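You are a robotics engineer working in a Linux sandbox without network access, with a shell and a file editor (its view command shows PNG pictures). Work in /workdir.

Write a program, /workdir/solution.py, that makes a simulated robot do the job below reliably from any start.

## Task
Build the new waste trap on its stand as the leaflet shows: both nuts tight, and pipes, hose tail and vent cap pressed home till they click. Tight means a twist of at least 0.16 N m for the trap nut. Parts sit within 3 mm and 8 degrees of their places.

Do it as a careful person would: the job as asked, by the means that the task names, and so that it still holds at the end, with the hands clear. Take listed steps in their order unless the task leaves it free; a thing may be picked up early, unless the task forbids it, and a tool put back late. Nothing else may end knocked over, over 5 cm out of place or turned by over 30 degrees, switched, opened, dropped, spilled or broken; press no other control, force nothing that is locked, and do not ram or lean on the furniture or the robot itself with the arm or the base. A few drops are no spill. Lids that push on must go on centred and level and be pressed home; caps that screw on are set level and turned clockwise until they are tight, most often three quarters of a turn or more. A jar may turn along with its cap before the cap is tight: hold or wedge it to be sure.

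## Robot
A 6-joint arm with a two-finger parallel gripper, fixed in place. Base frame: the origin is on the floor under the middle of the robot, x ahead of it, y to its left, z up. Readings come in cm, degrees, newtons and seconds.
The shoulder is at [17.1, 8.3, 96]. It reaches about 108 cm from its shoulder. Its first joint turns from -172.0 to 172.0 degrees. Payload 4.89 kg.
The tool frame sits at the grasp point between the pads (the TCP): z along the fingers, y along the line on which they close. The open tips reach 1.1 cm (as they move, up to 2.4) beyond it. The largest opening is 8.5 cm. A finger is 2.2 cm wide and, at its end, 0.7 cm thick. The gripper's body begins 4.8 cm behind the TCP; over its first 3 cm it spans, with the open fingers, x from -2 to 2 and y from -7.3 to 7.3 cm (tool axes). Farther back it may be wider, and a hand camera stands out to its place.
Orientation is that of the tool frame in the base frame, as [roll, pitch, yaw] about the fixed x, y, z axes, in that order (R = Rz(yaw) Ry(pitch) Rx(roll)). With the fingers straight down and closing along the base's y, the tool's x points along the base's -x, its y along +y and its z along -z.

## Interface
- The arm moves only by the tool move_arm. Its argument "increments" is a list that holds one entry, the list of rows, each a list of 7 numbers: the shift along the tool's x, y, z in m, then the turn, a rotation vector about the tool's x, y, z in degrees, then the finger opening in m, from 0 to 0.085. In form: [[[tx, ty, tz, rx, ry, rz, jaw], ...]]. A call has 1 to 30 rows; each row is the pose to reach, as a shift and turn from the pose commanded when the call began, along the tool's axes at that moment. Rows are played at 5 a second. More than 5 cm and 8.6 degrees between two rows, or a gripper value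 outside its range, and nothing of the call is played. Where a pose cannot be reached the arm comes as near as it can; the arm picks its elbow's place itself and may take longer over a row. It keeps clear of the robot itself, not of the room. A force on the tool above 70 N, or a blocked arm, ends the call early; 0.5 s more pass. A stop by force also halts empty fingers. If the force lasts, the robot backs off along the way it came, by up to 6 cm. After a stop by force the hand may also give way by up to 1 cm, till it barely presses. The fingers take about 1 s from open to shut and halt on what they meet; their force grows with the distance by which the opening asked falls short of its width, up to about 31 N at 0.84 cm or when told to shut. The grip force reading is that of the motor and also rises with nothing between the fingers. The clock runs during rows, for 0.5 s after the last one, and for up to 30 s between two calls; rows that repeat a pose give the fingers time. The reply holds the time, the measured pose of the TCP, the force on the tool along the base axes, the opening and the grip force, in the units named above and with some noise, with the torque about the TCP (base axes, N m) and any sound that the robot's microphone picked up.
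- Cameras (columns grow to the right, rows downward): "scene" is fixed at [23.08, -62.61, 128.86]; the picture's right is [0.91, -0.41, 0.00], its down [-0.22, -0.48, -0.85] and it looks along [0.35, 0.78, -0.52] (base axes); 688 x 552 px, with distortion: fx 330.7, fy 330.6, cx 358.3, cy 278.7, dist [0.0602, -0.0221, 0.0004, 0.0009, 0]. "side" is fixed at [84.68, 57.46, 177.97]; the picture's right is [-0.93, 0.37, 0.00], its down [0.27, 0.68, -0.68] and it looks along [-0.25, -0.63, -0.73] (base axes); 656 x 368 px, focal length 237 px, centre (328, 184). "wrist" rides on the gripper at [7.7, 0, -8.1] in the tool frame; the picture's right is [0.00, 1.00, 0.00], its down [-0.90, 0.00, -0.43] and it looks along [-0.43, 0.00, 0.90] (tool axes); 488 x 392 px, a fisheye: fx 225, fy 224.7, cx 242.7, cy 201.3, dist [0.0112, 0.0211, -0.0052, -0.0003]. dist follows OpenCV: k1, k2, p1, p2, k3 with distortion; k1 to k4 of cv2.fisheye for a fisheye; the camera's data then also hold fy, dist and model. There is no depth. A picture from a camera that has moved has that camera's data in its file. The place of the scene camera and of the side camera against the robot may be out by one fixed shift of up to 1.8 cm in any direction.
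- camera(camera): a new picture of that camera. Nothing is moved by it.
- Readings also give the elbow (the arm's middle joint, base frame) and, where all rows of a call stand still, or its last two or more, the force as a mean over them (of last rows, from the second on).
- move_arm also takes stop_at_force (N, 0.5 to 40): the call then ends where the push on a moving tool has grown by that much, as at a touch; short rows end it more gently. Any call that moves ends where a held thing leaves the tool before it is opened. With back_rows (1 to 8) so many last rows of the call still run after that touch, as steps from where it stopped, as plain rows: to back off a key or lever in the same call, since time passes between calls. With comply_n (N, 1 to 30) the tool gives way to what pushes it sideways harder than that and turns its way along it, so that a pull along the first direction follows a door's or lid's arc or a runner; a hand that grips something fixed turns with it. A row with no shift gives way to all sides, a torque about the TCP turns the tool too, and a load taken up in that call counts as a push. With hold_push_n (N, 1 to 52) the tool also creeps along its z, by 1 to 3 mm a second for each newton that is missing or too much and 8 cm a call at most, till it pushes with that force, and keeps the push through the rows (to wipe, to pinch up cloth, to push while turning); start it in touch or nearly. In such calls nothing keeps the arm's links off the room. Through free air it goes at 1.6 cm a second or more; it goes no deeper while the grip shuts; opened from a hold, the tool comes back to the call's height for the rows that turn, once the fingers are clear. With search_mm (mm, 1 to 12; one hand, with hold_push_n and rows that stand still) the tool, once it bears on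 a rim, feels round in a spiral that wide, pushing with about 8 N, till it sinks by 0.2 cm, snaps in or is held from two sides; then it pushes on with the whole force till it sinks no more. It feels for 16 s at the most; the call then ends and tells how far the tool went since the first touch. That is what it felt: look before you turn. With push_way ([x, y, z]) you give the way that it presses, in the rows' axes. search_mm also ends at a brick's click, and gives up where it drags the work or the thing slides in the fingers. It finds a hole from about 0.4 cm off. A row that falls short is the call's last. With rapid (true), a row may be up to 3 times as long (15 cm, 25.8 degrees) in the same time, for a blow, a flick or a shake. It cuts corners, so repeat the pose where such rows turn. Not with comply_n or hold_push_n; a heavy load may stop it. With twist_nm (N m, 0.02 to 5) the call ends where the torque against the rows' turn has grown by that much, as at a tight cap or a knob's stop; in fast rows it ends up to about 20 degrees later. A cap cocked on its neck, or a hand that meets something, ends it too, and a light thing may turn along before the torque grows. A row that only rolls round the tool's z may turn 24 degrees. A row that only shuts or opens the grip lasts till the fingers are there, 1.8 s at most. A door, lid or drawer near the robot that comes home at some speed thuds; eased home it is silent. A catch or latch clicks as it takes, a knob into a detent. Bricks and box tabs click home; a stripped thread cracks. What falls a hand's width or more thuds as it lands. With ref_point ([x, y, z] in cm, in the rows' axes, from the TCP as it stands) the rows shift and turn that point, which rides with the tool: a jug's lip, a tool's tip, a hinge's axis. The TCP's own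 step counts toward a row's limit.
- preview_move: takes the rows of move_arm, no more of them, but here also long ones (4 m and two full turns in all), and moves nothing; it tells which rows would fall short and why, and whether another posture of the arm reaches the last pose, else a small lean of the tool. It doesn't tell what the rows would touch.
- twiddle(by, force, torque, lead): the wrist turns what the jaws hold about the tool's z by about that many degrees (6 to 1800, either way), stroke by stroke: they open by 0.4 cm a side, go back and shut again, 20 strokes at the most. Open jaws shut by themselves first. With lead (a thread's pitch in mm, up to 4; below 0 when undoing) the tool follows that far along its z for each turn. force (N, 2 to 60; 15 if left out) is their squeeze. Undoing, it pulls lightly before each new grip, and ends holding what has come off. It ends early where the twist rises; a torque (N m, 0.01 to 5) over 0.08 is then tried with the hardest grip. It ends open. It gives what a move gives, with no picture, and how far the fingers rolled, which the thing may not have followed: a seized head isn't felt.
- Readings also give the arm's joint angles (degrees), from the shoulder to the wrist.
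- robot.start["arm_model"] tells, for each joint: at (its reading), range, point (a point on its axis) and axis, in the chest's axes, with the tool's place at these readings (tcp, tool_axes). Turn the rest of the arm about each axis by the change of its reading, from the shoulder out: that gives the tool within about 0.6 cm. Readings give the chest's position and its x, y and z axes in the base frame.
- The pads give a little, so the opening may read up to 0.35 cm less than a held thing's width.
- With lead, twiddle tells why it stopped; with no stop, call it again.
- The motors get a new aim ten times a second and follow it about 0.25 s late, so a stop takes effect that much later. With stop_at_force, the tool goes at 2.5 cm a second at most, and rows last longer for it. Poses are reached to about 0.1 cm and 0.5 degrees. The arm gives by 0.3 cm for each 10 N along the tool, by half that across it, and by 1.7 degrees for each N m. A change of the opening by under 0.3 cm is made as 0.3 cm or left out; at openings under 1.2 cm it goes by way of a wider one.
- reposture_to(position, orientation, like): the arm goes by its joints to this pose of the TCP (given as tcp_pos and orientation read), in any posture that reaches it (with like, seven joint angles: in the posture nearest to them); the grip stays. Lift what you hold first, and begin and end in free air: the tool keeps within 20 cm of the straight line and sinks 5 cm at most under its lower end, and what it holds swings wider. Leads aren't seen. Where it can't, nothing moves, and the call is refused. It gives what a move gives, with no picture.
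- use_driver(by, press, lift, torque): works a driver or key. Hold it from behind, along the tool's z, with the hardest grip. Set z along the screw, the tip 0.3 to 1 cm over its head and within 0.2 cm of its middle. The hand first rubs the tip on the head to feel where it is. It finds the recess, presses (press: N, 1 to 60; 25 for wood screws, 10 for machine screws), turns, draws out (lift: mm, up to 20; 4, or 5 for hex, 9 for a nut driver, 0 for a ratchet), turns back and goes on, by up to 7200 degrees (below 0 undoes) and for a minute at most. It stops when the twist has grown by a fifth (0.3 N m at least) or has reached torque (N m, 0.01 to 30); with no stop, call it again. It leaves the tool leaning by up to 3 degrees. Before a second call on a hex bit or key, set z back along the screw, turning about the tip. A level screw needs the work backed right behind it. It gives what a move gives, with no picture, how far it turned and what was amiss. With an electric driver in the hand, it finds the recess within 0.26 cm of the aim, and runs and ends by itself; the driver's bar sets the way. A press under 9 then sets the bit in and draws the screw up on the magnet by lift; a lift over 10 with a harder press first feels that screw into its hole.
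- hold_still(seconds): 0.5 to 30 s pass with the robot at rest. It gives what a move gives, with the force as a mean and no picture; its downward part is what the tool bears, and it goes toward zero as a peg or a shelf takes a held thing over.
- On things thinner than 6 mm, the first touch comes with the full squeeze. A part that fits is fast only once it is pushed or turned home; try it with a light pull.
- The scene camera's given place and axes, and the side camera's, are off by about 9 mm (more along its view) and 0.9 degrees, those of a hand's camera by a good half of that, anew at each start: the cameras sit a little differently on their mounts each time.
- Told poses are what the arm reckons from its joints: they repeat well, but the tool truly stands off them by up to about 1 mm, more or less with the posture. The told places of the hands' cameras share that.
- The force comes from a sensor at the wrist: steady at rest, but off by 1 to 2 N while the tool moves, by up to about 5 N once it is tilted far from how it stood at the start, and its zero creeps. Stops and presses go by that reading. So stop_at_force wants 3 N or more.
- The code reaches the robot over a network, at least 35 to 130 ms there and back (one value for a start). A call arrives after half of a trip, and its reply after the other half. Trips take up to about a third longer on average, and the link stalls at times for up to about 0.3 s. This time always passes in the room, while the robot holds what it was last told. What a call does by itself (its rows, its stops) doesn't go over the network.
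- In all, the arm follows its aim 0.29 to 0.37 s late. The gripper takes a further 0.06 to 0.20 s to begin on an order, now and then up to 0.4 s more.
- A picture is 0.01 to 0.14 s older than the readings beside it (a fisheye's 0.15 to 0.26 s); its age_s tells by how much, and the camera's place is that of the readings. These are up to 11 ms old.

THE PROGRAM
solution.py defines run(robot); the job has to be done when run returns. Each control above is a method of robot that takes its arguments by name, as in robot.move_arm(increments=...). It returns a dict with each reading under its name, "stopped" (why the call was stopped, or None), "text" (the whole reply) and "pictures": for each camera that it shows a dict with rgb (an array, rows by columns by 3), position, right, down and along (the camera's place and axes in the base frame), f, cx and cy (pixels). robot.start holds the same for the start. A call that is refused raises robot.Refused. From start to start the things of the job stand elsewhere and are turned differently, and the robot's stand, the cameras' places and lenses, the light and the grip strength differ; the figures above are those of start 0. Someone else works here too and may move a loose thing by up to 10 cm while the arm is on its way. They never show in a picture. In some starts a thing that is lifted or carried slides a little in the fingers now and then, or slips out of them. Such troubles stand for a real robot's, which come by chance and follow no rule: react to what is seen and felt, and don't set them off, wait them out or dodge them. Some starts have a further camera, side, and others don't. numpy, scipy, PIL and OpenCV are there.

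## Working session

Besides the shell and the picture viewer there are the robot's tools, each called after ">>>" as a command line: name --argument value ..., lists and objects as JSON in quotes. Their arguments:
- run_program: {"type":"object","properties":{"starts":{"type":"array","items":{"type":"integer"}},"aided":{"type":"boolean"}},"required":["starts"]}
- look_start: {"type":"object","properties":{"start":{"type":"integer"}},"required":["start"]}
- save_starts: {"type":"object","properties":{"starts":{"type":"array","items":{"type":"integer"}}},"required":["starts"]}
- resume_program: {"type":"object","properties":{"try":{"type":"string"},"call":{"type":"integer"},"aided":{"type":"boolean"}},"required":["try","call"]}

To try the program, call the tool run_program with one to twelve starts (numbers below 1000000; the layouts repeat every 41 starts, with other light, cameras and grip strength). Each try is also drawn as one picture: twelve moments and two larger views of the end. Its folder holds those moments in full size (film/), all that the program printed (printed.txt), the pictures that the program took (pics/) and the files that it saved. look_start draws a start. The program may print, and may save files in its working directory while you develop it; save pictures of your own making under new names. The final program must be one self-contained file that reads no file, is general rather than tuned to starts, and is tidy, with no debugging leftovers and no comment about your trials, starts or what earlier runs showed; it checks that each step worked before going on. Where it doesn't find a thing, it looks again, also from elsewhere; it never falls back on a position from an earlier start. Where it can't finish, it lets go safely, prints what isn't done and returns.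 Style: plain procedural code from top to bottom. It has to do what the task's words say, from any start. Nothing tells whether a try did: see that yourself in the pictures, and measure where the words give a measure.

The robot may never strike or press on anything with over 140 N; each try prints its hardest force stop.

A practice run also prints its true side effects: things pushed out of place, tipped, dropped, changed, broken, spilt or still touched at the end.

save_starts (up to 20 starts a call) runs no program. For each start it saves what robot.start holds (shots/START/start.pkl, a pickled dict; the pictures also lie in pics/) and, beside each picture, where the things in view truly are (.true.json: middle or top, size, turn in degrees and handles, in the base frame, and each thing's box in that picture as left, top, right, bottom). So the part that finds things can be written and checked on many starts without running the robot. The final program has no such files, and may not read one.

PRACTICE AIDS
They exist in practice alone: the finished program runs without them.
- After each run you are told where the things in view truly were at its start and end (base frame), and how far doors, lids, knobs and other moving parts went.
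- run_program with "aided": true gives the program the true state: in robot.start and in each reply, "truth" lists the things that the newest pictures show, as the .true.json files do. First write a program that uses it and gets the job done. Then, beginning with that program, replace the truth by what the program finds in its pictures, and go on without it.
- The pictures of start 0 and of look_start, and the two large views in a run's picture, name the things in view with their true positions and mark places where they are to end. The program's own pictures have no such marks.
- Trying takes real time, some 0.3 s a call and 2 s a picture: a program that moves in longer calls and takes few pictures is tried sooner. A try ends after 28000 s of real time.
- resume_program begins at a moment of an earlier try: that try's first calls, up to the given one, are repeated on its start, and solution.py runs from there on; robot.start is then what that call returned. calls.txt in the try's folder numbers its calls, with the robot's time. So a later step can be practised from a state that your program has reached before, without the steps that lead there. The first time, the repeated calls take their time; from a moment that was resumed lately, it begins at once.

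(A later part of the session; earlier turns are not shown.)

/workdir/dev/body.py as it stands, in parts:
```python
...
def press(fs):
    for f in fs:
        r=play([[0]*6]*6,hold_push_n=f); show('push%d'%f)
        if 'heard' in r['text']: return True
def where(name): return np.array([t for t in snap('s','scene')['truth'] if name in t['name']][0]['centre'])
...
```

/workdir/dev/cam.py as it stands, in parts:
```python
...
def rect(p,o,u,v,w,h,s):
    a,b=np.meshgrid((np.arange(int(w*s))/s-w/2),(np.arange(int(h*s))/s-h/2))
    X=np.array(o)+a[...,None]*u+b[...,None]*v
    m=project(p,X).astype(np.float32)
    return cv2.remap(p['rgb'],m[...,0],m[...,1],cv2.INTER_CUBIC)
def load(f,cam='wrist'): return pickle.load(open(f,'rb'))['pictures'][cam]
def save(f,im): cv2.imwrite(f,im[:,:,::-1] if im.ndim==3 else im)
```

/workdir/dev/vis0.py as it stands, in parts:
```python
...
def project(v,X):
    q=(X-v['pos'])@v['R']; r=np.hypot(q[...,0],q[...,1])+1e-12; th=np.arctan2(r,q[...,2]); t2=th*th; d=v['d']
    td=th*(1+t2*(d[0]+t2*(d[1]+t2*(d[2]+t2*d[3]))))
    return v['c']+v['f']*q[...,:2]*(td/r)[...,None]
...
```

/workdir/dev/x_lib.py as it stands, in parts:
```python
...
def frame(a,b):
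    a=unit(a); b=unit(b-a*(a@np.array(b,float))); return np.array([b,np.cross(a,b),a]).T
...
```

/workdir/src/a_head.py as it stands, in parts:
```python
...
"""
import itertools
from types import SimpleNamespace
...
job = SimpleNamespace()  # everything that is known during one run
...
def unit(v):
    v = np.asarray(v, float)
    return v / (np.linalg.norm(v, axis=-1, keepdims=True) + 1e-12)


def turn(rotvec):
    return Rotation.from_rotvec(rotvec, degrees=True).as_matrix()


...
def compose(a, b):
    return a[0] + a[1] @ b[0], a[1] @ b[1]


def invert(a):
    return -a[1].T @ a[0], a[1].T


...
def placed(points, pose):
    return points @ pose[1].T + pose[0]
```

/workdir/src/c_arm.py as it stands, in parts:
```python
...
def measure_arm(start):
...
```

View /tmp/m.png

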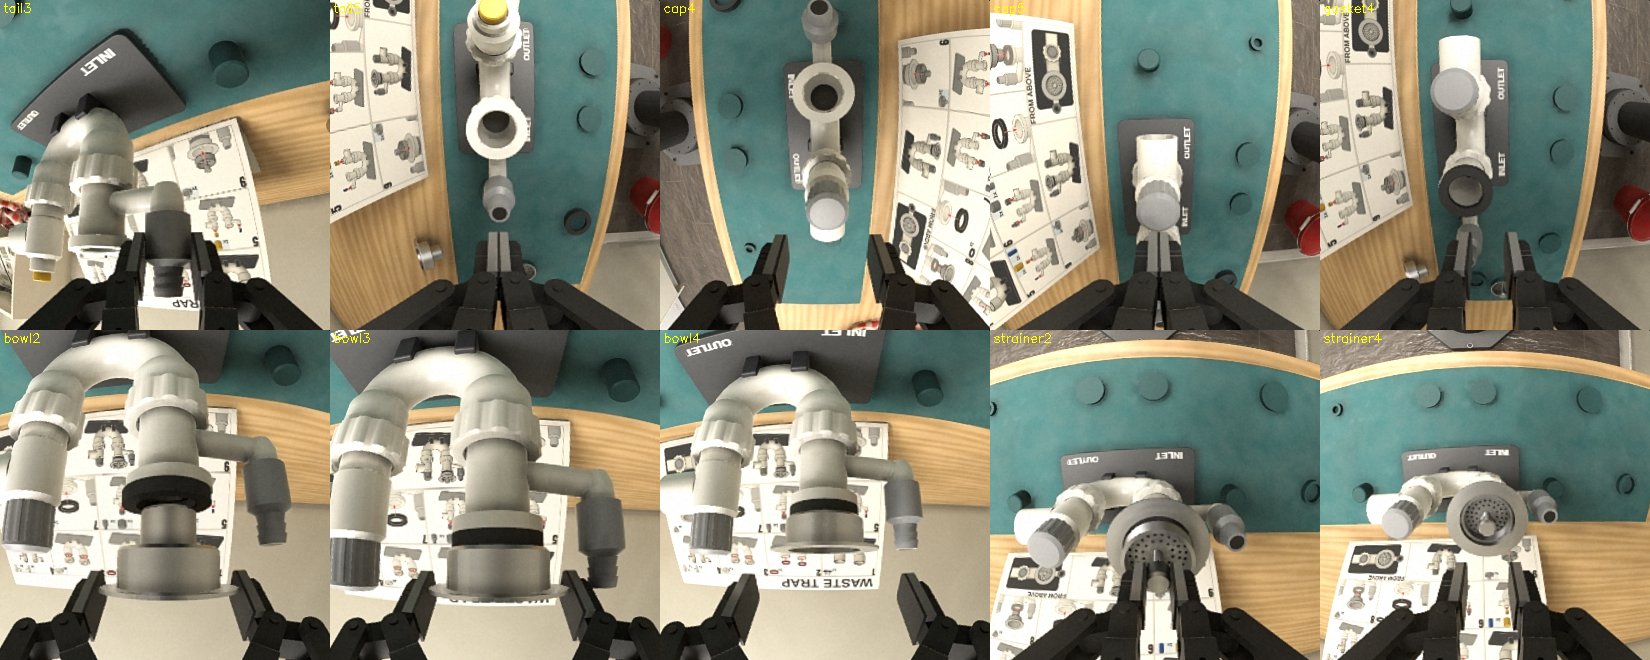

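```bash
cd /workdir && python - <<'E'
import pickle
for d,ns in (('016','tail2 tail3 tail4 tail5'),('017','tail3 tail4 tail5 cap3 cap4 cap5 gasket4 bowl2 bowl3 strainer4')):
  for n in ns.split():
    q=pickle.load(open(f'runs/{d}_start0/{n}.pkl','rb'))
    print(d,n,[(t['name'][-5:],t['centre'],t['yaw'],t['tilt'],t['foot_top_z']) for t in q['truth'] if t['name'][-5:] in('t tee',' pipe','valve')])
print(pickle.load(open(f'runs/017_start0/tail3.pkl','rb'))['reading']['text'])
E
ls runs/017_start0/film; tail -5 runs/017_start0/printed.txt
```

```text
016 tail2 [('valve', [73.3, 12.2, 91.1], -116.0, 0, [89.7, 92.4]), (' pipe', [73.4, 8.3, 87.6], -89.0, 0, [83.3, 91.9]), ('t tee', [73.4, -4.8, 88.7], -98.0, 0, [83.4, 94.0])]
016 tail3 [('valve', [73.3, 12.2, 91.1], -116.0, 0, [89.7, 92.4]), (' pipe', [73.4, 8.3, 87.6], -89.0, 0, [83.3, 91.9]), ('t tee', [73.4, -4.8, 88.7], -98.0, 0, [83.4, 94.0])]
016 tail4 [('valve', [73.3, 12.1, 91.1], -116.0, 0, [89.7, 92.4]), (' pipe', [73.4, 8.3, 87.6], -89.0, 0, [83.3, 91.9]), ('t tee', [73.4, -4.8, 88.7], -98.0, 0, [83.4, 94.0])]
016 tail5 [('valve', [73.3, 12.1, 91.1], -116.0, 2, [89.7, 92.5]), (' pipe', [73.4, 8.3, 87.6], -89.0, 0, [83.3, 91.9]), ('t tee', [73.4, -4.8, 88.7], -98.0, 0, [83.4, 94.0])]
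017 tail3 [('valve', [73.2, 12.4, 91.0], -115.0, 2, [89.6, 92.4]), (' pipe', [73.3, 8.4, 87.7], -88.0, 2, [83.2, 92.2]), ('t tee', [73.4, -4.8, 88.7], -98.0, 0, [83.4, 94.0])]
017 tail4 [('valve', [73.2, 12.3, 91.0], -115.0, 2, [89.7, 92.4]), (' pipe', [73.3, 8.4, 87.7], -88.0, 2, [83.3, 92.2]), ('t tee', [73.4, -4.8, 88.7], -98.0, 0, [83.4, 94.0])]
017 tail5 [('valve', [73.2, 12.3, 91.0], -116.0, 2, [89.7, 92.4]), (' pipe', [73.3, 8.4, 87.7], -88.0, 2, [83.3, 92.2]), ('t tee', [73.4, -4.8, 88.7], -98.0, 0, [83.4, 94.0])]
017 cap3 [(' pipe', [73.3, 8.4, 87.7], -88.0, 2, [83.3, 92.2]), ('t tee', [73.6, -4.7, 88.7], -90.0, 0, [83.4, 94.1])]
017 cap4 [(' pipe', [73.3, 8.4, 87.7], -88.0, 2, [83.3, 92.2]), ('t tee', [73.6, -4.7, 88.7], -89.0, 0, [83.4, 94.0])]
017 cap5 [(' pipe', [73.3, 8.4, 87.7], -88.0, 2, [83.3, 92.2]), ('t tee', [73.6, -4.8, 88.6], -89.0, 0, [83.3, 93.9])]
017 gasket4 [(' pipe', [73.3, 8.4, 87.7], -88.0, 1, [83.3, 92.1]), ('t tee', [73.6, -4.8, 88.6], -89.0, 0, [83.3, 93.9])]
017 bowl2 [(' pipe', [73.3, 8.4, 87.7], -88.0, 1, [83.3, 92.1]), ('t tee', [73.6, -4.8, 88.6], -89.0, 0, [83.3, 93.9])]
017 bowl3 [(' pipe', [73.3, 8.4, 87.7], -87.0, 1, [83.3, 92.1]), ('t tee', [73.6, -4.8, 88.6], -89.0, 0, [83.3, 93.9])]
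017 strainer4 [(' pipe', [73.2, 8.3, 87.7], -86.0, 0, [83.4, 92.0]), ('t tee', [73.6, -4.8, 88.6], -89.0, 0, [83.3, 93.9])]
time: 472.4
tcp_pos: [71.93, 13.08, 93.48]
orientation: [179.5, 45.7, 149.3]
wrist_force: [0.8, -3.5, 3.6]
mean force: [0.7, -2.92, 7.1]
wrist_torque: [0.3, 0.14, 0.24]
grip_width: 2.84
finger_force: 30.8
joint angles: [9.1, 28.0, 0.0, 110.5, 177.1, 116.8, 30.0]
elbow: [25.6, 3.81, 133.51]
joints allow a turn about the tool's z of: [140.0, -200.0]
the tool went since the first touch: [0.02, 0.48, -1.17]
chest position: [-0.01, -0.0, 96.0]
chest axes: [[1.0, 0.0, 0.0001], [0.0, 1.0, 0.0], [-0.0001, 0.0, 1.0]]
heard: pop
stopped in row 3: it sank and bears again, or is held from two sides; the commanded pose is now the measured one
00_440s.png
01_463s.png
02_488s.png
03_488s.png
04_499s.png
05_539s.png
06_564s.png
07_595s.png
08_629s.png
09_629s.png
10_633s.png
11_657s.png
shut t 643.4 [67.6, 36.48, 80.18] [-179.8, -0.1, -179.9] F [0.4, -0.1, -0.4] T [0.04, 0.09, 0.02] w 1.57 31.2 mean force: [0.45, -0.11, -0.29]
   truth strainer [([73.4, 6.0, 97.6], 169.0, 0)]
down t 654.2 [73.44, 5.95, 98.21] [-179.9, 0.4, 179.6] F [0.7, -0.6, 0.1] T [0.09, 0.05, 0.03] w 1.57 30.7 stopped in row 20: the force on the tool changed by as much as was asked; the commanded pose now lies on the r
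   truth strainer [([73.5, 6.0, 95.0], 169.0, 0)]
   truth strainer [([73.5, 6.0, 95.0], 169.0, 0)]
```

```bash
cd /workdir
python - <<'E'
import pickle,numpy as np,cv2,sys
sys.path.insert(0,'dev'); import cam
from scipy.spatial.transform import Rotation as Rot
a=pickle.load(open('runs/016_start0/tail0.pkl','rb'))['reading']; b=pickle.load(open('runs/016_start0/tail1.pkl','rb'))['reading']
R=Rot.from_euler('xyz',b['orientation'],degrees=True).as_matrix()
F=R.T@(np.array(b['wrist_force'])-a['wrist_force']); T=R.T@(np.array(b['wrist_torque'])-a['wrist_torque'])*100
p=np.cross(F,T)/(F@F); print('F',F,'line',[(p+t*F/np.linalg.norm(F)).round(1) for t in(-8,-6,-4,0)])
ims=[]
for k in range(7):
    q=pickle.load(open(f'runs/007_start0/g_{k}.pkl','rb')); r=q['reading']; R=Rot.from_euler('xyz',r['orientation'],degrees=True).as_matrix(); p=np.array(r['tcp_pos']); pic=q['pictures']['scene']
    v=R.T@(pic['position']-p); print(k,r['grip_width'],v.round(1))
    ax=0 if abs(v[1])>abs(v[0]) else 1
    im=cam.rect(pic,p+R[:,2]*-10,R[:,ax],R[:,2],24,28,20); im=np.clip((im/255.)**.6*255,0,255).astype(np.uint8)
    for x in range(-12,13,2): cv2.line(im,(240+x*20,0),(240+x*20,560),(255,0,0) if x==0 else (255,255,0),1); cv2.putText(im,str(x),(242+x*20,12),0,.35,(0,0,255))
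    for z in range(-24,5,2): cv2.line(im,(0,480+z*20),(480,480+z*20),(255,0,0) if z==0 else (255,255,0),1); cv2.putText(im,str(z),(2,478+z*20),0,.35,(0,0,255))
    ims.append(im)
cam.save('/tmp/m.png',np.vstack([np.hstack(ims[:4]),np.hstack(ims[4:]+[ims[0]*0])]))
E
```

```text
F [-6.29242562 -7.32992893  1.95895933] line [array([ 1.9,  7.2, -7.2]), array([ 0.7,  5.7, -6.8]), array([-0.6,  4.2, -6.4]), array([-3.2,  1.2, -5.6])]Traceback (most recent call last):
  File "<stdin>", line 10, in <module>
KeyError: 'reading'
```

View /tmp/m.png

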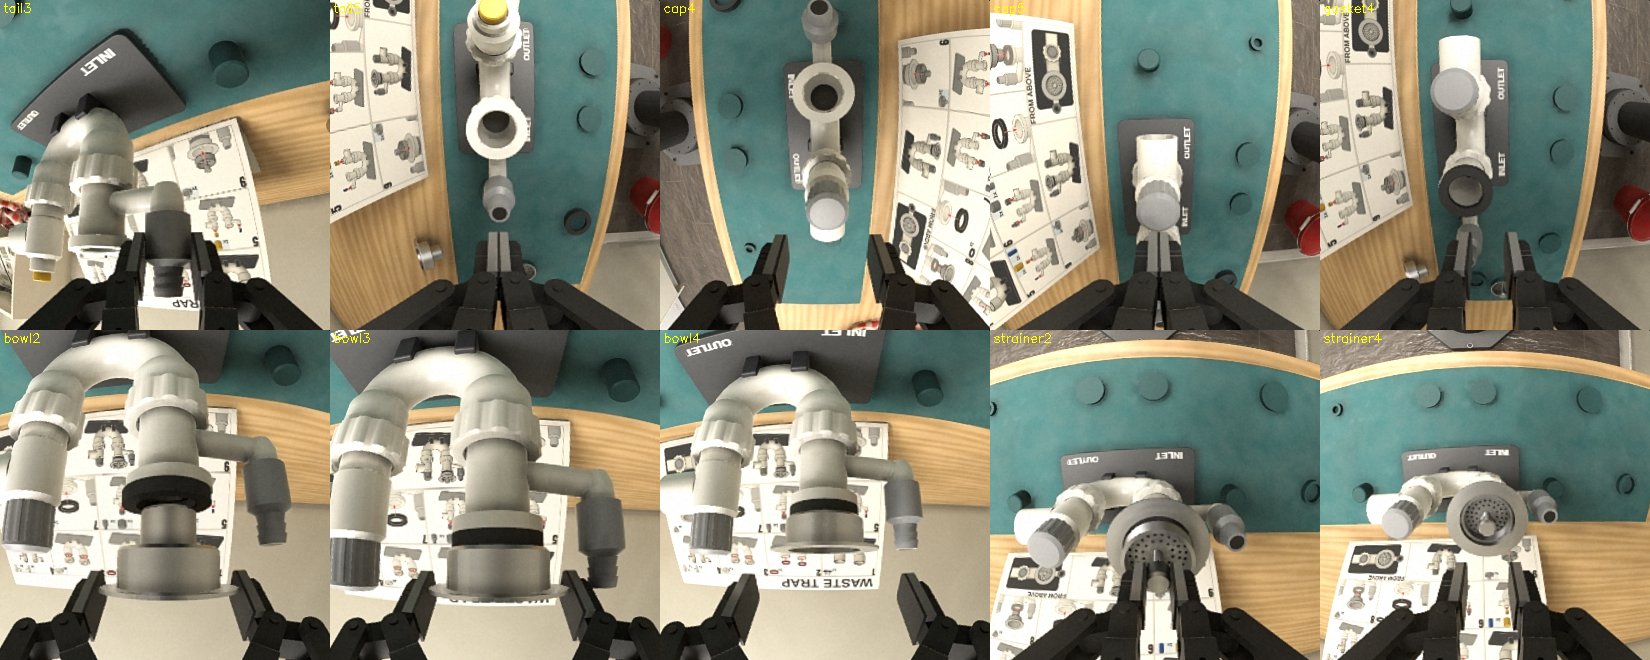

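```bash
cd /workdir && cat > src/b_shapes.py <<'E'


# ---------------------------------------------------------------- shapes
# Things are made of tubes: rows of origin, axis, inner radius, outer radius and length.
# A part's frame has its origin at the bottom, z up as it is fitted and x along its branch, if it has one.

def tube(start, end, inner, outer, origin=(0, 0, 0), axis=Z):
    return [*(origin + unit(axis) * start), *unit(axis), inner, outer, end - start]


def tubes_at(tubes, pose):
    return np.hstack([placed(tubes[:, :3], pose), tubes[:, 3:6] @ pose[1].T, tubes[:, 6:]])


def spokes(axis, count):
    first = unit(np.cross(axis, [0.31, 0.53, 0.79]))
    angles = np.arange(count)[:, None] * 2 * np.pi / count
    return np.cos(angles) * first + np.sin(angles) * np.cross(axis, first)


def skin(tubes, spacing, inset=0.0):
    """Points all over the tubes."""
    points = []
    for row in tubes:
        inner, outer, length = row[6:]
        trim = min(inset, length / 2)
        heights = np.linspace(trim, length - trim, int(length / spacing) + 2)
        radii = np.linspace(outer - inset, min(inner + inset, outer - inset), int((outer - inner) / spacing) + 2)
        for radius, height in [(radii[0], h) for h in heights] + [(r, h) for r in radii[1:] for h in heights[[0, -1]]]:
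            points.append(row[:3] + row[3:6] * height + radius * spokes(row[3:6], int(6.3 * radius / spacing) + 1))
    return np.vstack(points)


def tube_distance(points, tubes):
    """Distance from each point to the nearest of the tubes; below zero inside."""
    inner, outer, length = tubes[:, 6:].T
    inner = np.where(inner > 0, inner, -outer)
    along = points @ tubes[:, 3:6].T - (tubes[:, :3] * tubes[:, 3:6]).sum(1)
    square = (points ** 2).sum(-1)[..., None] - 2 * points @ tubes[:, :3].T + (tubes[:, :3] ** 2).sum(1)
    a = np.abs(np.sqrt(np.maximum(square - along ** 2, 0)) - (outer + inner) / 2) - (outer - inner) / 2
    b = np.abs(along - length / 2) - length / 2
    return np.where((a > 0) & (b > 0), np.hypot(a, b), np.maximum(a, b)).min(-1)


def box_distance(points, box):
    pose, half = box
    beyond = np.abs((points - pose[0]) @ pose[1]) - half
    return np.linalg.norm(np.maximum(beyond, 0), axis=-1) + np.minimum(beyond.max(-1), 0)


def ray_lengths(eye, rays, tubes, shrink=0.0):
    """How far each ray from the eye runs before it meets one of the tubes."""
    offset, axes = eye - tubes[:, :3], tubes[:, 3:6]
    height = (offset * axes).sum(1)
    beside = offset - height[:, None] * axes
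    climb = rays @ axes.T + 1e-9
    a, b, c = np.maximum(1 - climb ** 2, 1e-12), rays @ beside.T, (beside ** 2).sum(1)

    def span(radius):
        root = np.sqrt(np.maximum(b * b - a * (c - radius ** 2), 0))
        return (-b - root) / a, (root - b) / a

    low, high = (shrink - height) / climb, (tubes[:, 8] - shrink - height) / climb
    (near, far), (bore_near, bore_far) = span(tubes[:, 7] - shrink), span((tubes[:, 6] + shrink) * (tubes[:, 6] > 0))
    enter, leave = np.maximum(near, np.minimum(low, high)), np.minimum(far, np.maximum(low, high))
    enter = np.where((bore_near <= enter) & (enter < bore_far), bore_far, enter)
    return np.where((enter < leave) & (enter > 0), enter, np.inf).min(1, initial=np.inf)


def kind(colour, tubes, bulk=(), tilts=(0, 90, 180), grips=(), **more):
    """tubes have edges that can be seen, bulk only takes up room; tilts are the ways it can rest;
    grips are stretches of its axis (from, to, width between the pads, pads' middle off the axis)."""
    solid = np.array([*tubes, *bulk])
    points = skin(solid, 0.5)
    return SimpleNamespace(colour=colour, tubes=np.array(tubes), solid=solid, points=points, tilts=tilts, grips=grips,
                           middle=(points.min(0) + points.max(0)) / 2, **{"branched": False, "even": False, **more})


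SOCKET_Y, RISER_X = 4.6, 6.2
BEND = [(0, SOCKET_Y * np.cos(a), -3.6 - SOCKET_Y * np.sin(a)) for a in np.linspace(0, np.pi, 7)]
KINDS = {
    "stand": kind("pale", [tube(*span, 2.51, (0, y, 0)) for y in (SOCKET_Y, -SOCKET_Y)
                           for span in ((-3.6, -0.42, 1.95), (-0.42, 0, 2.26))],
                  [tube(-0.4, 2.8, 0, 2.1, a, np.subtract(b, a)) for a, b in zip(BEND, BEND[1:])], tilts=(0,),
                  branched=True),
    "seal": kind("red", [tube(0.05, 0.82, 1.93, 2.2)], tilts=(0, 20), grips=[(0, 0.9, 0.62, 1.89)], even=True),
    "nut": kind("pale", [tube(0, 1.8, 2.5, 2.86), tube(1.8, 2.03, 1.93, 2.86)], tilts=(0, 20, 90, 160, 180),
                grips=[(0, 2.1, 5.72, 0)]),
    "inlet pipe": kind("pale", [tube(0, 7.8, 1.7, 1.9), tube(7.8, 8.6, 1.7, 2.6),
                                tube(1.8, 6.2, 0, 0.91, (0, 0, 4.77), (1, 0, 0.126)),
                                tube(5.4, 7.95, 0.7, 1.1, (RISER_X, 0, 0))],
                       tilts=(0, 85), grips=[(7.8, 8.6, 5.2, 0), (0, 7.8, 3.8, 0)], branched=True),
    "outlet tee": kind("pale", [tube(0, 4.55, 1.6, 1.9), tube(4.55, 8.8, 1.07, 2.1), tube(8.8, 10.6, 1.07, 1.4),
                                tube(1.5, 5.2, 1.6, 1.85, (0, 0, 6.8), X)],
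                       tilts=(0, 90), grips=[(8.8, 10.6, 2.8, 0), (4.55, 8.8, 4.2, 0), (0, 4.55, 3.8, 0)],
                       branched=True),
    "check valve": kind("blue", [tube(0.07, 2.6, 0, 0.6)], tilts=(0, 65, 90), grips=[(0, 2.7, 1.2, 0)], even=True),
    "vent float": kind("yellow", [tube(0.1, 2.28, 0, 1.0)], tilts=(0, 30, 90), grips=[(0.1, 2.3, 2.0, 0)], even=True),
    "hose tail": kind("pale", [tube(0, 2.9, 1.18, 1.44), tube(3.2, 5.0, 0.6, 0.88)], [tube(2.9, 3.2, 0.6, 1.1)],
                      tilts=(0, 65, 90, 115), grips=[(0, 2.85, 2.86, 0), (3.3, 5.0, 1.78, 0)]),
    "vent cap": kind("pale", [tube(0, 2.86, 1.45, 1.75), tube(2.86, 3.08, 0, 1.52)], tilts=(0, 25, 65, 90, 115, 180),
                     grips=[(0, 2.85, 3.5, 0)]),
    "gasket": kind("dark", [tube(0.04, 0.74, 1.68, 2.6)], tilts=(0, 20), grips=[(0, 0.8, 1.33, 1.935)], even=True),
    "bowl": kind("pale", [tube(0, 2.24, 1.4, 1.6), tube(2.24, 4.46, 2.67, 2.89), tube(4.46, 4.6, 2.67, 4.0)],
                 [tube(2.26, 2.4, 1.42, 2.8)], tilts=(0, 40, 59, 75, 165, 180),
                 grips=[(4.45, 4.6, 8.0, 0), (2.3, 4.4, 5.78, 0), (0, 2.1, 3.2, 0)]),
    "strainer": kind("pale", [tube(0, 1.54, 2.29, 2.55), tube(1.54, 2.45, 0, 0.37), tube(2.45, 3.6, 0, 0.79)],
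                     [tube(0.02, 0.2, 0, 2.3)], tilts=(0, 20, 90, 128),
                     grips=[(2.6, 3.6, 1.58, 0), (0, 1.5, 5.1, 0)]),
}


# ---------------------------------------------------------------- the hand

def fingertip(opening):
    """How far the fingertips reach beyond the TCP; they swing on links."""
    return np.sqrt(5.75 ** 2 - (opening / 2 - 0.57) ** 2) - 3.3


def pad_points(opening, spacing=0.75):
    """Points on the two finger pads, in the tool frame."""
    across, back = np.linspace(-1.1, 1.1, int(2.2 / spacing) + 2), np.linspace(0, 3.75, int(3.75 / spacing) + 1)
    return np.array([(x, side * (opening / 2 + y), fingertip(opening) - z)
                     for x in across for y in (0, 0.75) for z in back for side in (1, -1)])


@functools.lru_cache
def hand_balls(opening):
    """The hand and its camera as balls (x, y, z, radius) in the tool frame."""
    half, tip = opening / 2, fingertip(opening)
    crank = np.arctan2(3.7, 4.4) - np.arcsin((half - 0.57) / 5.75) - 0.12
    knuckle, elbow = (half + 2.55, tip - 5.1), (3.06 + 3.17 * np.cos(crank), -8.35 + 3.17 * np.sin(crank))
    links = [((half + 0.8, tip - 4.1), knuckle, 0.7, 0.7), (knuckle, elbow, 0.5, 0.7), (elbow, (3.06, -8.35), 0.7, 0.7),
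             ((1.32, -7.75), (half + 0.75, tip - 4.45), 1.35, 0.65), ((2.2, -8.4), (2.2, -9), 0.9, 2.3)]
    balls = [(*point, 0) for point in pad_points(opening)]
    for a, b, width, radius in links:
        count = int(np.hypot(*np.subtract(a, b)) / 0.9) + 2
        balls += [(x, side * y, z, radius) for y, z in np.linspace(a, b, count)
                  for x in np.linspace(-width, width, 3 if width > 1 else 2) for side in (1, -1)]
    balls += [(0, 0, -z, 4.1) for z in (11.5, 13.5, 15.5, 17.5)] + [(0, 0, -z, 4.6) for z in (20, 22, 24.5, 27)]
    balls += [(-4.7, 0, -z, 1.6) for z in (8.2, 9.6, 11)] + [(x, 0, -12.3, 1.2) for x in (5, 6.5, 8)]
    return np.array(balls + [(8.4, 0, -9.4, 2.3)])
E
sed -i 's/^import itertools/import functools\nimport itertools/' src/a_head.py
cat > dev/load.py <<'E'
import glob,pickle,sys,time
for _f in sorted(glob.glob('/workdir/src/*.py')): exec(compile(open(_f).read(),_f,'exec'))
measure_arm(pickle.load(open('/workdir/shots/0/start.pkl','rb')))
np.set_printoptions(precision=2,suppress=True,linewidth=160)
def save(f,im): cv2.imwrite(f,np.clip(im,0,255).astype(np.uint8)[:,:,::-1] if im.ndim==3 else im)
def rpose(r): return np.array(r['tcp_pos'],float),Rotation.from_euler('xyz',r['orientation'],degrees=True).as_matrix()
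E
cat > /tmp/t.py <<'E'
exec(open('/workdir/dev/load.py').read())
sys.path.insert(0,'dev'); import cam
q=pickle.load(open('runs/016_start0/tail0.pkl','rb')); p=q['pictures']['wrist']; mount=compose(invert(rpose(q['reading'])),(np.array(p['position']),cam.axes(p).T))
ims=[]
for k in range(7):
    w=pickle.load(open(f'runs/007_start0/gw_{k}.pkl','rb'))['pictures']['wrist']; T=compose((np.array(w['position']),cam.axes(w).T),invert(mount))
    pic=pickle.load(open(f'runs/007_start0/g_{k}.pkl','rb'))['pictures']['scene']; im=np.clip((pic['rgb']/255.)**.6*255,0,255).astype(np.uint8); im=cv2.resize(im,None,fx=3,fy=3,interpolation=cv2.INTER_CUBIC)
    print(k,(T[1].T@(pic['position']-T[0])).round(1))
    for op,col in ((8.5,(255,0,0)),(0,(0,255,0))):
        B=hand_balls(op); P=placed(B[:,:3],T); uv=cam.project(pic,P)*3+1; d=(P-pic['position'])@np.array(pic['along']); m=np.zeros(im.shape[:2],np.uint8)
        for a,r in zip(uv,(B[:,3]+.02)/d*pic['f']*3): cv2.circle(m,(int(a[0]),int(a[1])),int(r),1,-1)
        cv2.drawContours(im,cv2.findContours(m,cv2.RETR_LIST,cv2.CHAIN_APPROX_NONE)[0],-1,col,1)
    c=(cam.project(pic,T[0]-T[1][:,2]*8)*3).astype(int); ims.append(cv2.getRectSubPix(im,(500,600),(float(c[0]),float(c[1]))))
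save('/tmp/m.png',np.vstack([np.hstack(ims[:4]),np.hstack(ims[4:]+[ims[0]*0])]))
print(len(B),[(n,len(k.points)) for n,k in KINDS.items()])
E
python /tmp/t.py
```

```text
0 [  0.  -27.4 -22.7]
1 [ 27.3   0.2 -22.8]
2 [ 27.3   0.2 -22.8]
3 [ 27.3   0.2 -22.8]
4 [  0.1 -27.4 -22.7]
5 [-27.4  -0.1 -22.7]
6 [-19.2  19.5 -22.8]
231 [('stand', 2940), ('seal', 134), ('nut', 435), ('inlet pipe', 901), ('outlet tee', 1062), ('check valve', 66), ('vent float', 108), ('hose tail', 305), ('vent cap', 301), ('gasket', 197), ('bowl', 1008), ('strainer', 472)]
```

View /tmp/m.png

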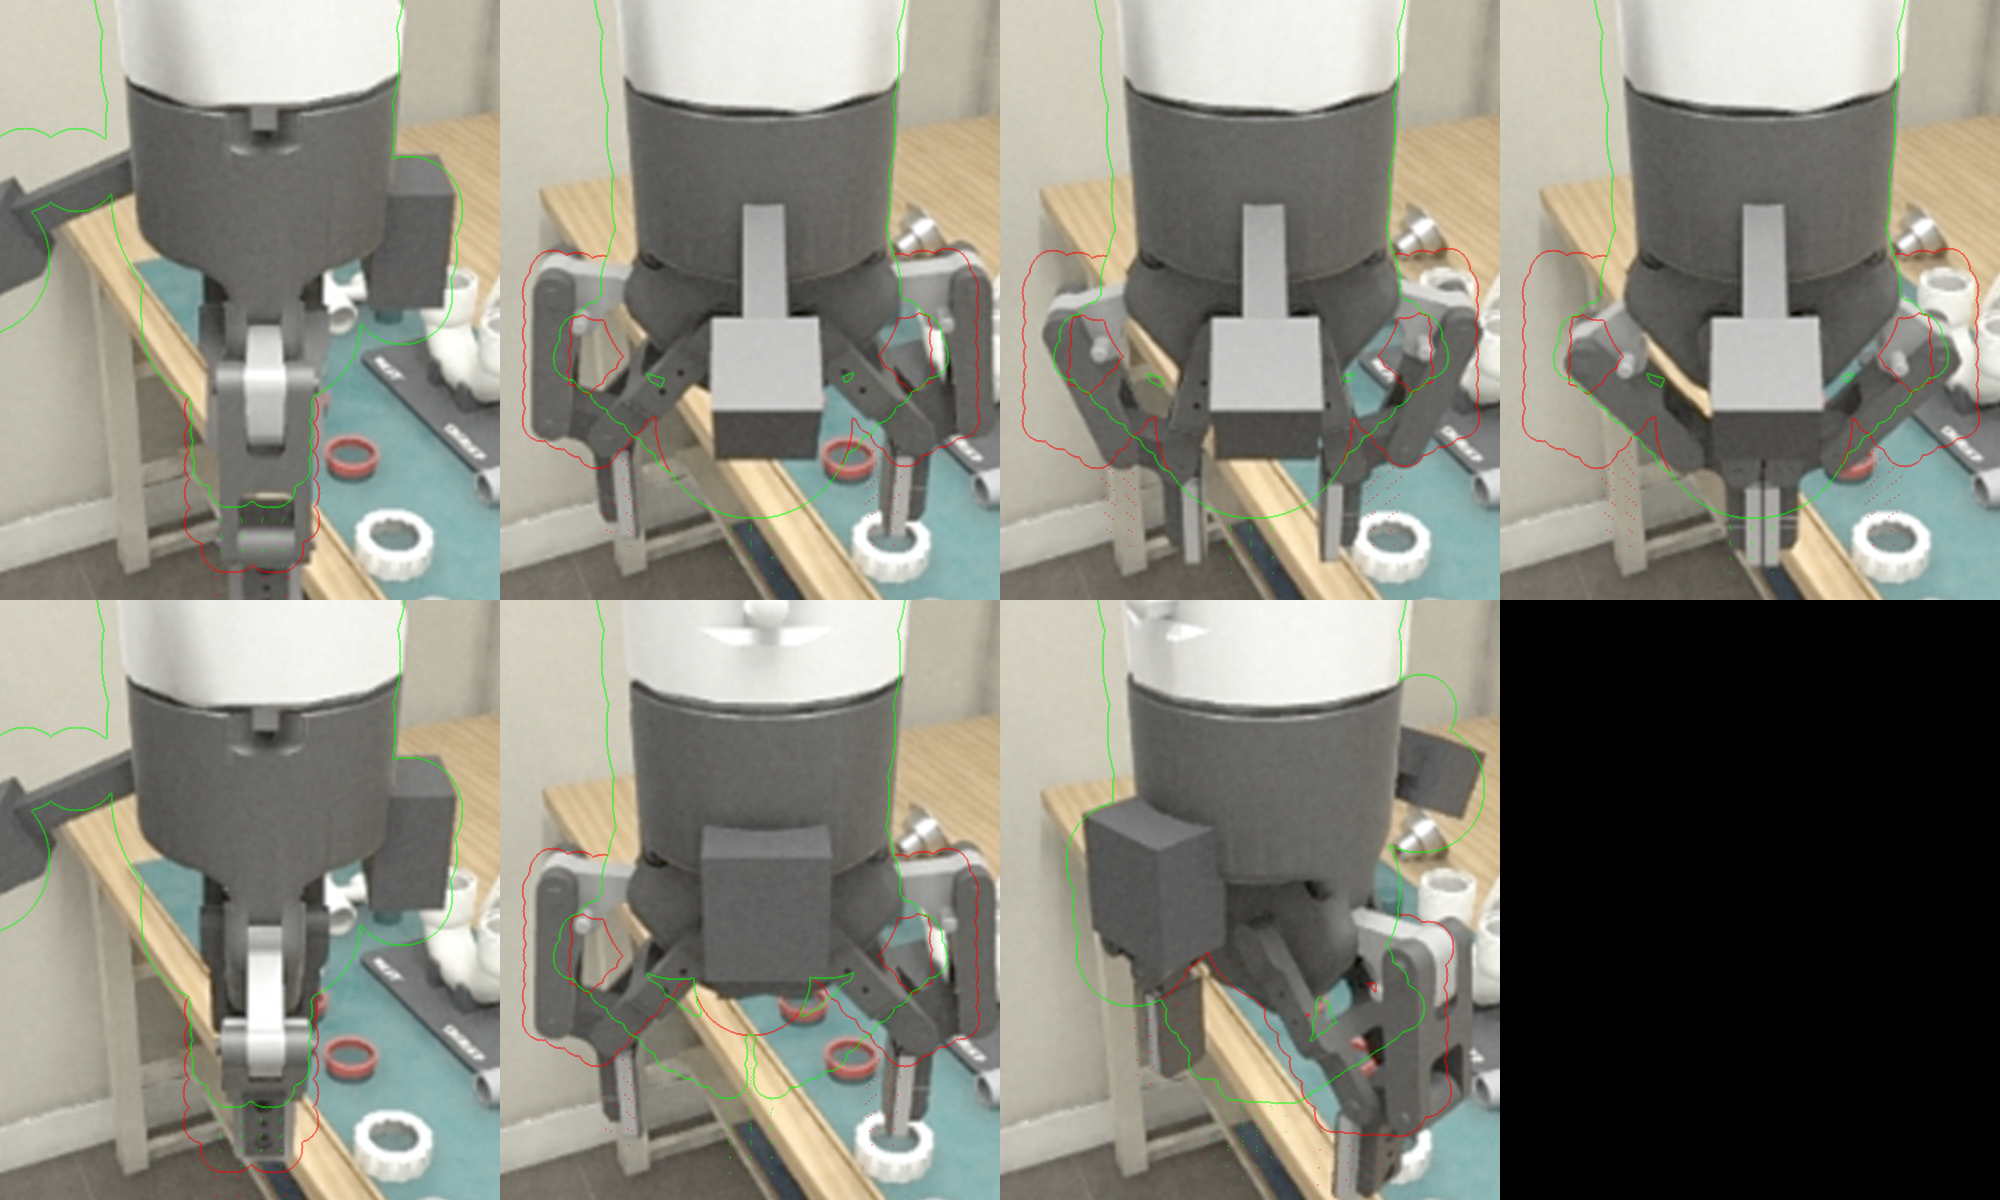

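```bash
cd /workdir && python - <<'E'
s=open('src/b_shapes.py').read()
s=s.replace("""    return np.array([(x, side * (opening / 2 + y), fingertip(opening) - z)
                     for x in across for y in (0, 0.75) for z in back for side in (1, -1)])""","""    return np.array([(x, side * (opening / 2 + y), fingertip(opening) - z)
                     for x in across for z in back for y in (0, 0.75 + 0.13 * z) for side in (1, -1)])""")
s=s.replace("(knuckle, elbow, 0.5, 0.7)","(knuckle, elbow, 0.7, 0.7)")
s=s.replace("[(x, 0, -12.3, 1.2) for x in (5, 6.5, 8)]","[(5, 0, -12.2, 1.2), (6.5, 0, -11.6, 1.2)]").replace("(8.4, 0, -9.4, 2.3)","(8.6, 0, -9.7, 2.3)")
open('src/b_shapes.py','w').write(s)
E
cat > src/d_sight.py <<'E'


# ---------------------------------------------------------------- pictures

def view_of(picture, tool, opening):
    """A wrist picture with the poses it was taken at."""
    axes = Rotation.from_matrix(np.array([picture["right"], picture["down"], picture["along"]]).T).as_matrix()
    told = (np.array(picture["position"], float), axes)
    return SimpleNamespace(rgb=picture["rgb"].astype(np.float32), told=told, tool=tool, opening=round(opening, 1),
                           focal=np.array([picture["f"], picture["fy"]]), dist=picture["dist"],
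                           centre=np.array([picture["cx"], picture["cy"]]), hand=None, signs=None)


def take_view():
    return view_of(job.robot.camera(camera="wrist")["pictures"]["wrist"], job.pose, job.width)


def camera_of(view):
    return compose(view.told, job.camera_error)


def project(view, points):
    eye, axes = camera_of(view)
    local = (points - eye) @ axes
    off_axis = np.hypot(local[..., 0], local[..., 1]) + 1e-12
    angle = np.arctan2(off_axis, local[..., 2])
    bent = angle * np.polyval([*view.dist[::-1], 1], np.minimum(angle, 1.5) ** 2)
    return view.centre + view.focal * local[..., :2] * (bent / off_axis)[..., None]


def sample(image, pixels, outside=0.0, how=cv2.INTER_LINEAR):
    flat = pixels.reshape(-1, pixels.shape[-2], 2).astype(np.float32)
    values = cv2.remap(image, flat, None, how, borderValue=outside)
    return values.reshape(pixels.shape[:-1] + image.shape[2:])


def hand_range(view):
    """For each pixel, the distance beyond which the hand or the lens's rim hides things."""
    if view.hand is None:
        balls = np.vstack([hand_balls(view.opening), np.pad(pad_points(view.opening, 0.2), ((0, 0), (0, 1)))])
        balls = balls[(balls[:, 2] > -9.2) & (balls[:, 0] < 3)]
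        centres = placed(balls[:, :3], view.tool)
        ranges = np.linalg.norm(centres - camera_of(view)[0], axis=1)
        radii = (balls[:, 3] + 0.17) / ranges * view.focal[0]
        view.hand = np.zeros(view.rgb.shape[:2], np.float32)
        cv2.circle(view.hand, view.centre.astype(int), int(view.focal[0] * 1.03), 1e3, -1)
        for k, pixel in zip(np.argsort(-ranges), project(view, centres)[np.argsort(-ranges)]):
            cv2.circle(view.hand, pixel.round().astype(int), int(radii[k] + 0.5), ranges[k] - balls[k, 3], -1)
        view.hand[:3], view.hand[-3:], view.hand[:, :3], view.hand[:, -3:] = 0, 0, 0, 0
    return view.hand


def in_sight(view, points, blockers):
    """Which of the points the picture shows."""
    eye = camera_of(view)[0]
    ranges = np.linalg.norm(points - eye, axis=1)
    seen = sample(hand_range(view), project(view, points), how=cv2.INTER_NEAREST) > ranges
    seen[seen] = ray_lengths(eye, unit(points[seen] - eye), blockers, 0.015) > ranges[seen] - 0.05
    return seen


# ---------------------------------------------------------------- fitting shapes to the edges in pictures

def tube_edges(tubes, eye):
    """Points and directions along the tubes' rims and along their sides as seen from the eye."""
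    points, directions = [], []
    for row in tubes:
        origin, axis, (inner, outer, length) = row[:3], row[3:6], row[6:]
        for radius in (outer, inner)[:1 + (inner > 0)]:
            ring = spokes(axis, int(radius * 16) + 4)
            points += [origin + ring * radius, origin + ring * radius + axis * length]
            directions += [np.cross(axis, ring)] * 2
        toward = eye - origin - axis * ((eye - origin) @ axis)
        cos = min(outer / np.linalg.norm(toward), 1)
        heights = np.arange(0.2, length - 0.1, 0.35)[:, None]
        for side in (1, -1):
            flank = unit(toward) * cos + np.cross(axis, unit(toward)) * side * np.sqrt(1 - cos ** 2)
            points.append(origin + flank * outer + axis * heights)
            directions.append(axis + 0 * heights)
    return np.vstack(points), np.vstack(directions)


def board_edges(pose):
    corners = BOARD_HALF * np.array([[1, 1, 0], [-1, 1, 0], [-1, -1, 0], [1, -1, 0], [1, 1, 0]])
    lines = [np.linspace(a, b, int(np.linalg.norm(b - a) / 0.7))[2:-2] for a, b in zip(corners, corners[1:])]
    return placed(np.vstack(lines), pose), np.vstack([unit(np.gradient(line, axis=0)) for line in lines]) @ pose[1].T


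def expected_edges(thing, view, blockers):
    """The edges that a thing should show: points, the way across each, and which lie on its outline."""
    eye = camera_of(view)[0]
    if thing.name == "board":
        own, (points, directions) = np.zeros((0, 9)), board_edges(thing.pose)
    else:
        own, (points, directions) = solid_of([thing]), tube_edges(tubes_at(thing.kind.tubes, thing.pose), eye)
    seen = in_sight(view, points, np.vstack([own, blockers]))
    points, across = points[seen], unit(np.cross(directions, points - eye))[seen]
    misses = [np.isinf(ray_lengths(eye, unit(points + side * across - eye), own)) for side in (0.1, -0.1)]
    return points, across, misses[0] | misses[1]


def find_edges(view, points, across, reach):
    """Looks across each expected edge: the offset of the real one in pixels, its contrast, and pixels per cm."""
    pixels = project(view, points)
    step = (project(view, points + across * 0.01) - pixels) * 100
    offsets = np.arange(-reach - 1, reach + 1.01, 0.5)
    colours = sample(view.rgb, pixels[:, None] + offsets[:, None] * unit(step)[:, None], how=cv2.INTER_CUBIC)
    slope, offsets = np.linalg.norm(colours[:, 2:] - colours[:, :-2], axis=2), offsets[2:-2]
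    peaks = (slope[:, 1:-1] >= slope[:, 2:]) & (slope[:, 1:-1] >= slope[:, :-2])
    merit = peaks * np.minimum(slope[:, 1:-1], 60) * np.exp(-0.5 * (offsets / (0.6 * reach)) ** 2)
    best, rows = merit.argmax(1), np.arange(len(points))
    before, top, after = slope[rows, best], slope[rows, best + 1], slope[rows, best + 2]
    found = offsets[best] + 0.25 * (before - after) / np.minimum(before - 2 * top + after, -1e-6) * peaks[rows, best]
    return found, top * peaks[rows, best], np.linalg.norm(step, axis=1)


def solid_of(things):
    return np.vstack([np.zeros((0, 9))] + [tubes_at(thing.kind.solid, thing.pose) for thing in things])


def middle_of(thing):
    return placed(thing.kind.middle, thing.pose)


def nudged(pose, change, pivot):
    """The pose shifted by change[:3] and turned about the pivot by change[3:], in radians."""
    rot = turn(np.degrees(change[3:]))
    return pivot + rot @ (pose[0] - pivot) + change[:3], rot @ pose[1]


def edge_equations(thing, pivot, view, blockers, reach):
    """One row for each edge point: how it follows the thing, how it follows the camera, its offset and weight."""
    points, across, outline = expected_edges(thing, view, blockers)
    if reach > 3:
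        points, across, outline = points[outline], across[outline], outline[outline]
    if not len(points):
        return np.zeros((0, 14))
    found, contrast, scale = find_edges(view, points, across, reach)
    eye, axes = camera_of(view)
    rates = np.hstack([across, np.cross(points - pivot, across), -across @ axes, -np.cross(points - eye, across) @ axes])
    return np.column_stack([rates * scale[:, None], found, np.clip((contrast - 5) / 25, 0, 1) * np.where(outline, 1, 0.4)])


def fit(bodies, views, reaches, others=(), with_camera=False):
    """Moves each body onto the edges in the pictures. A body is a list of things that move as one, with the
    leeway of its pose (three times cm, three times degrees). The camera's place on the hand may be fitted too."""
    everything = [thing for things, _ in bodies for thing in things] + list(others)
    firmness = 1 / (np.concatenate([leeway for _, leeway in bodies] + [[1, 1, 1, 1, 1, 1]])
                    * np.tile([1, 1, 1, np.pi / 180, np.pi / 180, np.pi / 180], len(bodies) + 1)) ** 2
    total = np.zeros(len(firmness))
    for reach in reaches:
        blocks, pivots = [], [np.mean([middle_of(thing) for thing in things], 0) for things, _ in bodies]
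        for index, (things, _) in enumerate(bodies):
            for thing in things:
                blockers = solid_of(t for t in everything if t is not thing and t.name != "board")
                rows = np.vstack([edge_equations(thing, pivots[index], view, blockers, reach) for view in views])
                block = np.zeros((len(rows), len(total) + 2))
                block[:, 6 * index:6 * index + 6], block[:, -8:] = rows[:, :6], rows[:, 6:]
                blocks.append(block)
        rows = np.vstack(blocks)
        rates, found, weights, change = rows[:, :-2], rows[:, -2], rows[:, -1], np.zeros(len(total))
        rates[:, -6:] *= with_camera
        for softness in (1, 0.5, 0.3, 0.25, 0.25):
            weighted = rates.T * (weights / (1 + ((found - rates @ change) / (softness * reach)) ** 2))
            change = np.linalg.solve(weighted @ rates + np.diag(firmness), weighted @ found - firmness * total)
        total += change
        for index, (things, _) in enumerate(bodies):
            for thing in things:
                thing.pose = nudged(thing.pose, change[6 * index:6 * index + 6], pivots[index])
        job.camera_error = compose(job.camera_error, (change[-6:-3], turn(np.degrees(change[-3:]))))


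def agreement(thing, views, others=()):
    """How well the pictures bear a thing out: the share of its outline that is found, the number of outline
    points in sight, and the number of all its edge points found less those missed."""
    hits, outlines = [np.zeros(0)], [np.zeros(0, bool)]
    for view in views:
        points, across, outline = expected_edges(thing, view, solid_of(others))
        if len(points):
            found, contrast, scale = find_edges(view, points, across, 2.5)
            hits.append(np.clip((contrast - 5) / 8, 0, 1) * np.clip(2 - np.abs(found) / (0.45 + 0.02 * scale), 0, 1))
            outlines.append(outline)
    hits, outline = np.concatenate(hits), np.concatenate(outlines)
    return hits[outline].sum() / max(outline.sum(), 1), outline.sum(), (hits - np.where(outline, 0.5, 0.35)).sum()
E
cat >> dev/load.py <<'E'
def loadview(f):
    q=pickle.load(open(f,'rb')); p=q['pictures']['wrist']
    if 'reading' in q and 'tcp_pos' in q['reading']: v=view_of(p,rpose(q['reading']),q['reading']['grip_width'])
    else:
        v=view_of(p,None,8.5); v.tool=compose(v.told,invert((np.array([7.7,0,-8.1]),np.array([[0,1,0],[-.9,0,-.43],[-.43,0,.9]]).T)))
    v.truth=q.get('truth'); return v
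def thing(name,pose): return SimpleNamespace(name=name,kind=KINDS.get(name),pose=pose)
def draw(view,things,k=2,others=(),centre=None,half=None,size=None):
    im=np.clip(view.rgb,0,255).astype(np.uint8)
    if centre is not None:
        c=project(view,np.array(centre)); k=size/(2*half*225/np.linalg.norm(camera_of(view)[0]-centre)); M=np.array([[k,0,size/2-k*c[0]],[0,k,size/2-k*c[1]]]); sh=(size,size)
    else: M=np.array([[k,0,(k-1)/2],[0,k,(k-1)/2]]); sh=(int(im.shape[1]*k),int(im.shape[0]*k))
    im=cv2.warpAffine(im,M,sh,flags=cv2.INTER_CUBIC)
    for t in things:
        P,a,o=expected_edges(t,view,solid_of(x for x in list(things)+list(others) if x is not t and x.name!='board'))
        if len(P):
            for q,s in zip(project(view,P)@M[:,:2].T+M[:,2],o): cv2.circle(im,(int(q[0]*16),int(q[1]*16)),14,(255,0,255) if s else (0,90,255),-1,cv2.LINE_AA,4)
    return im
def grid(ims,cols):
    ims=list(ims)
    while len(ims)%cols: ims.append(ims[0]*0)
    return np.vstack([np.hstack(ims[i:i+cols]) for i in range(0,len(ims),cols)])
E
cat > /tmp/t.py <<'E'
exec(open('/workdir/dev/load.py').read())
c=np.load('runs/007_start0/calib2.npy'); job.camera_error=(c[:3],turn(np.degrees(c[3:])))
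vs=[loadview(f) for f in sorted(glob.glob('runs/007_start0/*_?.pkl')) if not f.split('/')[-1].startswith(('g_','gw_'))]
def ortho(v,z,x0,x1,y0,y1,s):
    a,b=np.meshgrid(np.arange(x0,x1,1/s),np.arange(y0,y1,1/s),indexing='ij'); P=np.stack([a,b,a*0+z],-1); uv=project(v,P)
    return sample(v.rgb,uv),(sample(hand_range(v),uv)>100)
for z,n in ((75.1,'a'),):
    ims=[];ms=[]
    for v in vs:
        i,m=ortho(v,z,45,95,-50,52,16); i[~m]=np.nan; ims.append(i.astype(np.float16)[:,:,:])
        if len(ims)>=0: pass
    out=np.zeros(ims[0].shape,np.float32)
    for r in range(0,out.shape[0],50): out[r:r+50]=np.nan_to_num(np.nanmedian(np.stack([i[r:r+50] for i in ims]).astype(np.float32),0))
    out=np.ascontiguousarray((out/255)**.7*255).astype(np.uint8)
    for x in range(-20,30,5): cv2.putText(out,str(x),(0,int((67.6+x-45)*16)+4),0,.45,(255,0,0)); cv2.line(out,(25,int((67.6+x-45)*16)),(1700,int((67.6+x-45)*16)),(255,255,0),1)
    for y in range(-45,50,5): cv2.putText(out,str(y),(int((1.02+y+50)*16),12),0,.45,(255,0,0)); cv2.line(out,(int((1.02+y+50)*16),0),(int((1.02+y+50)*16),900),(255,255,0),1)
    save('/tmp/m.png',out)
E
python /tmp/t.py 2>&1 | grep -v -i warn | tail -5
```

```text
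(no output)
```

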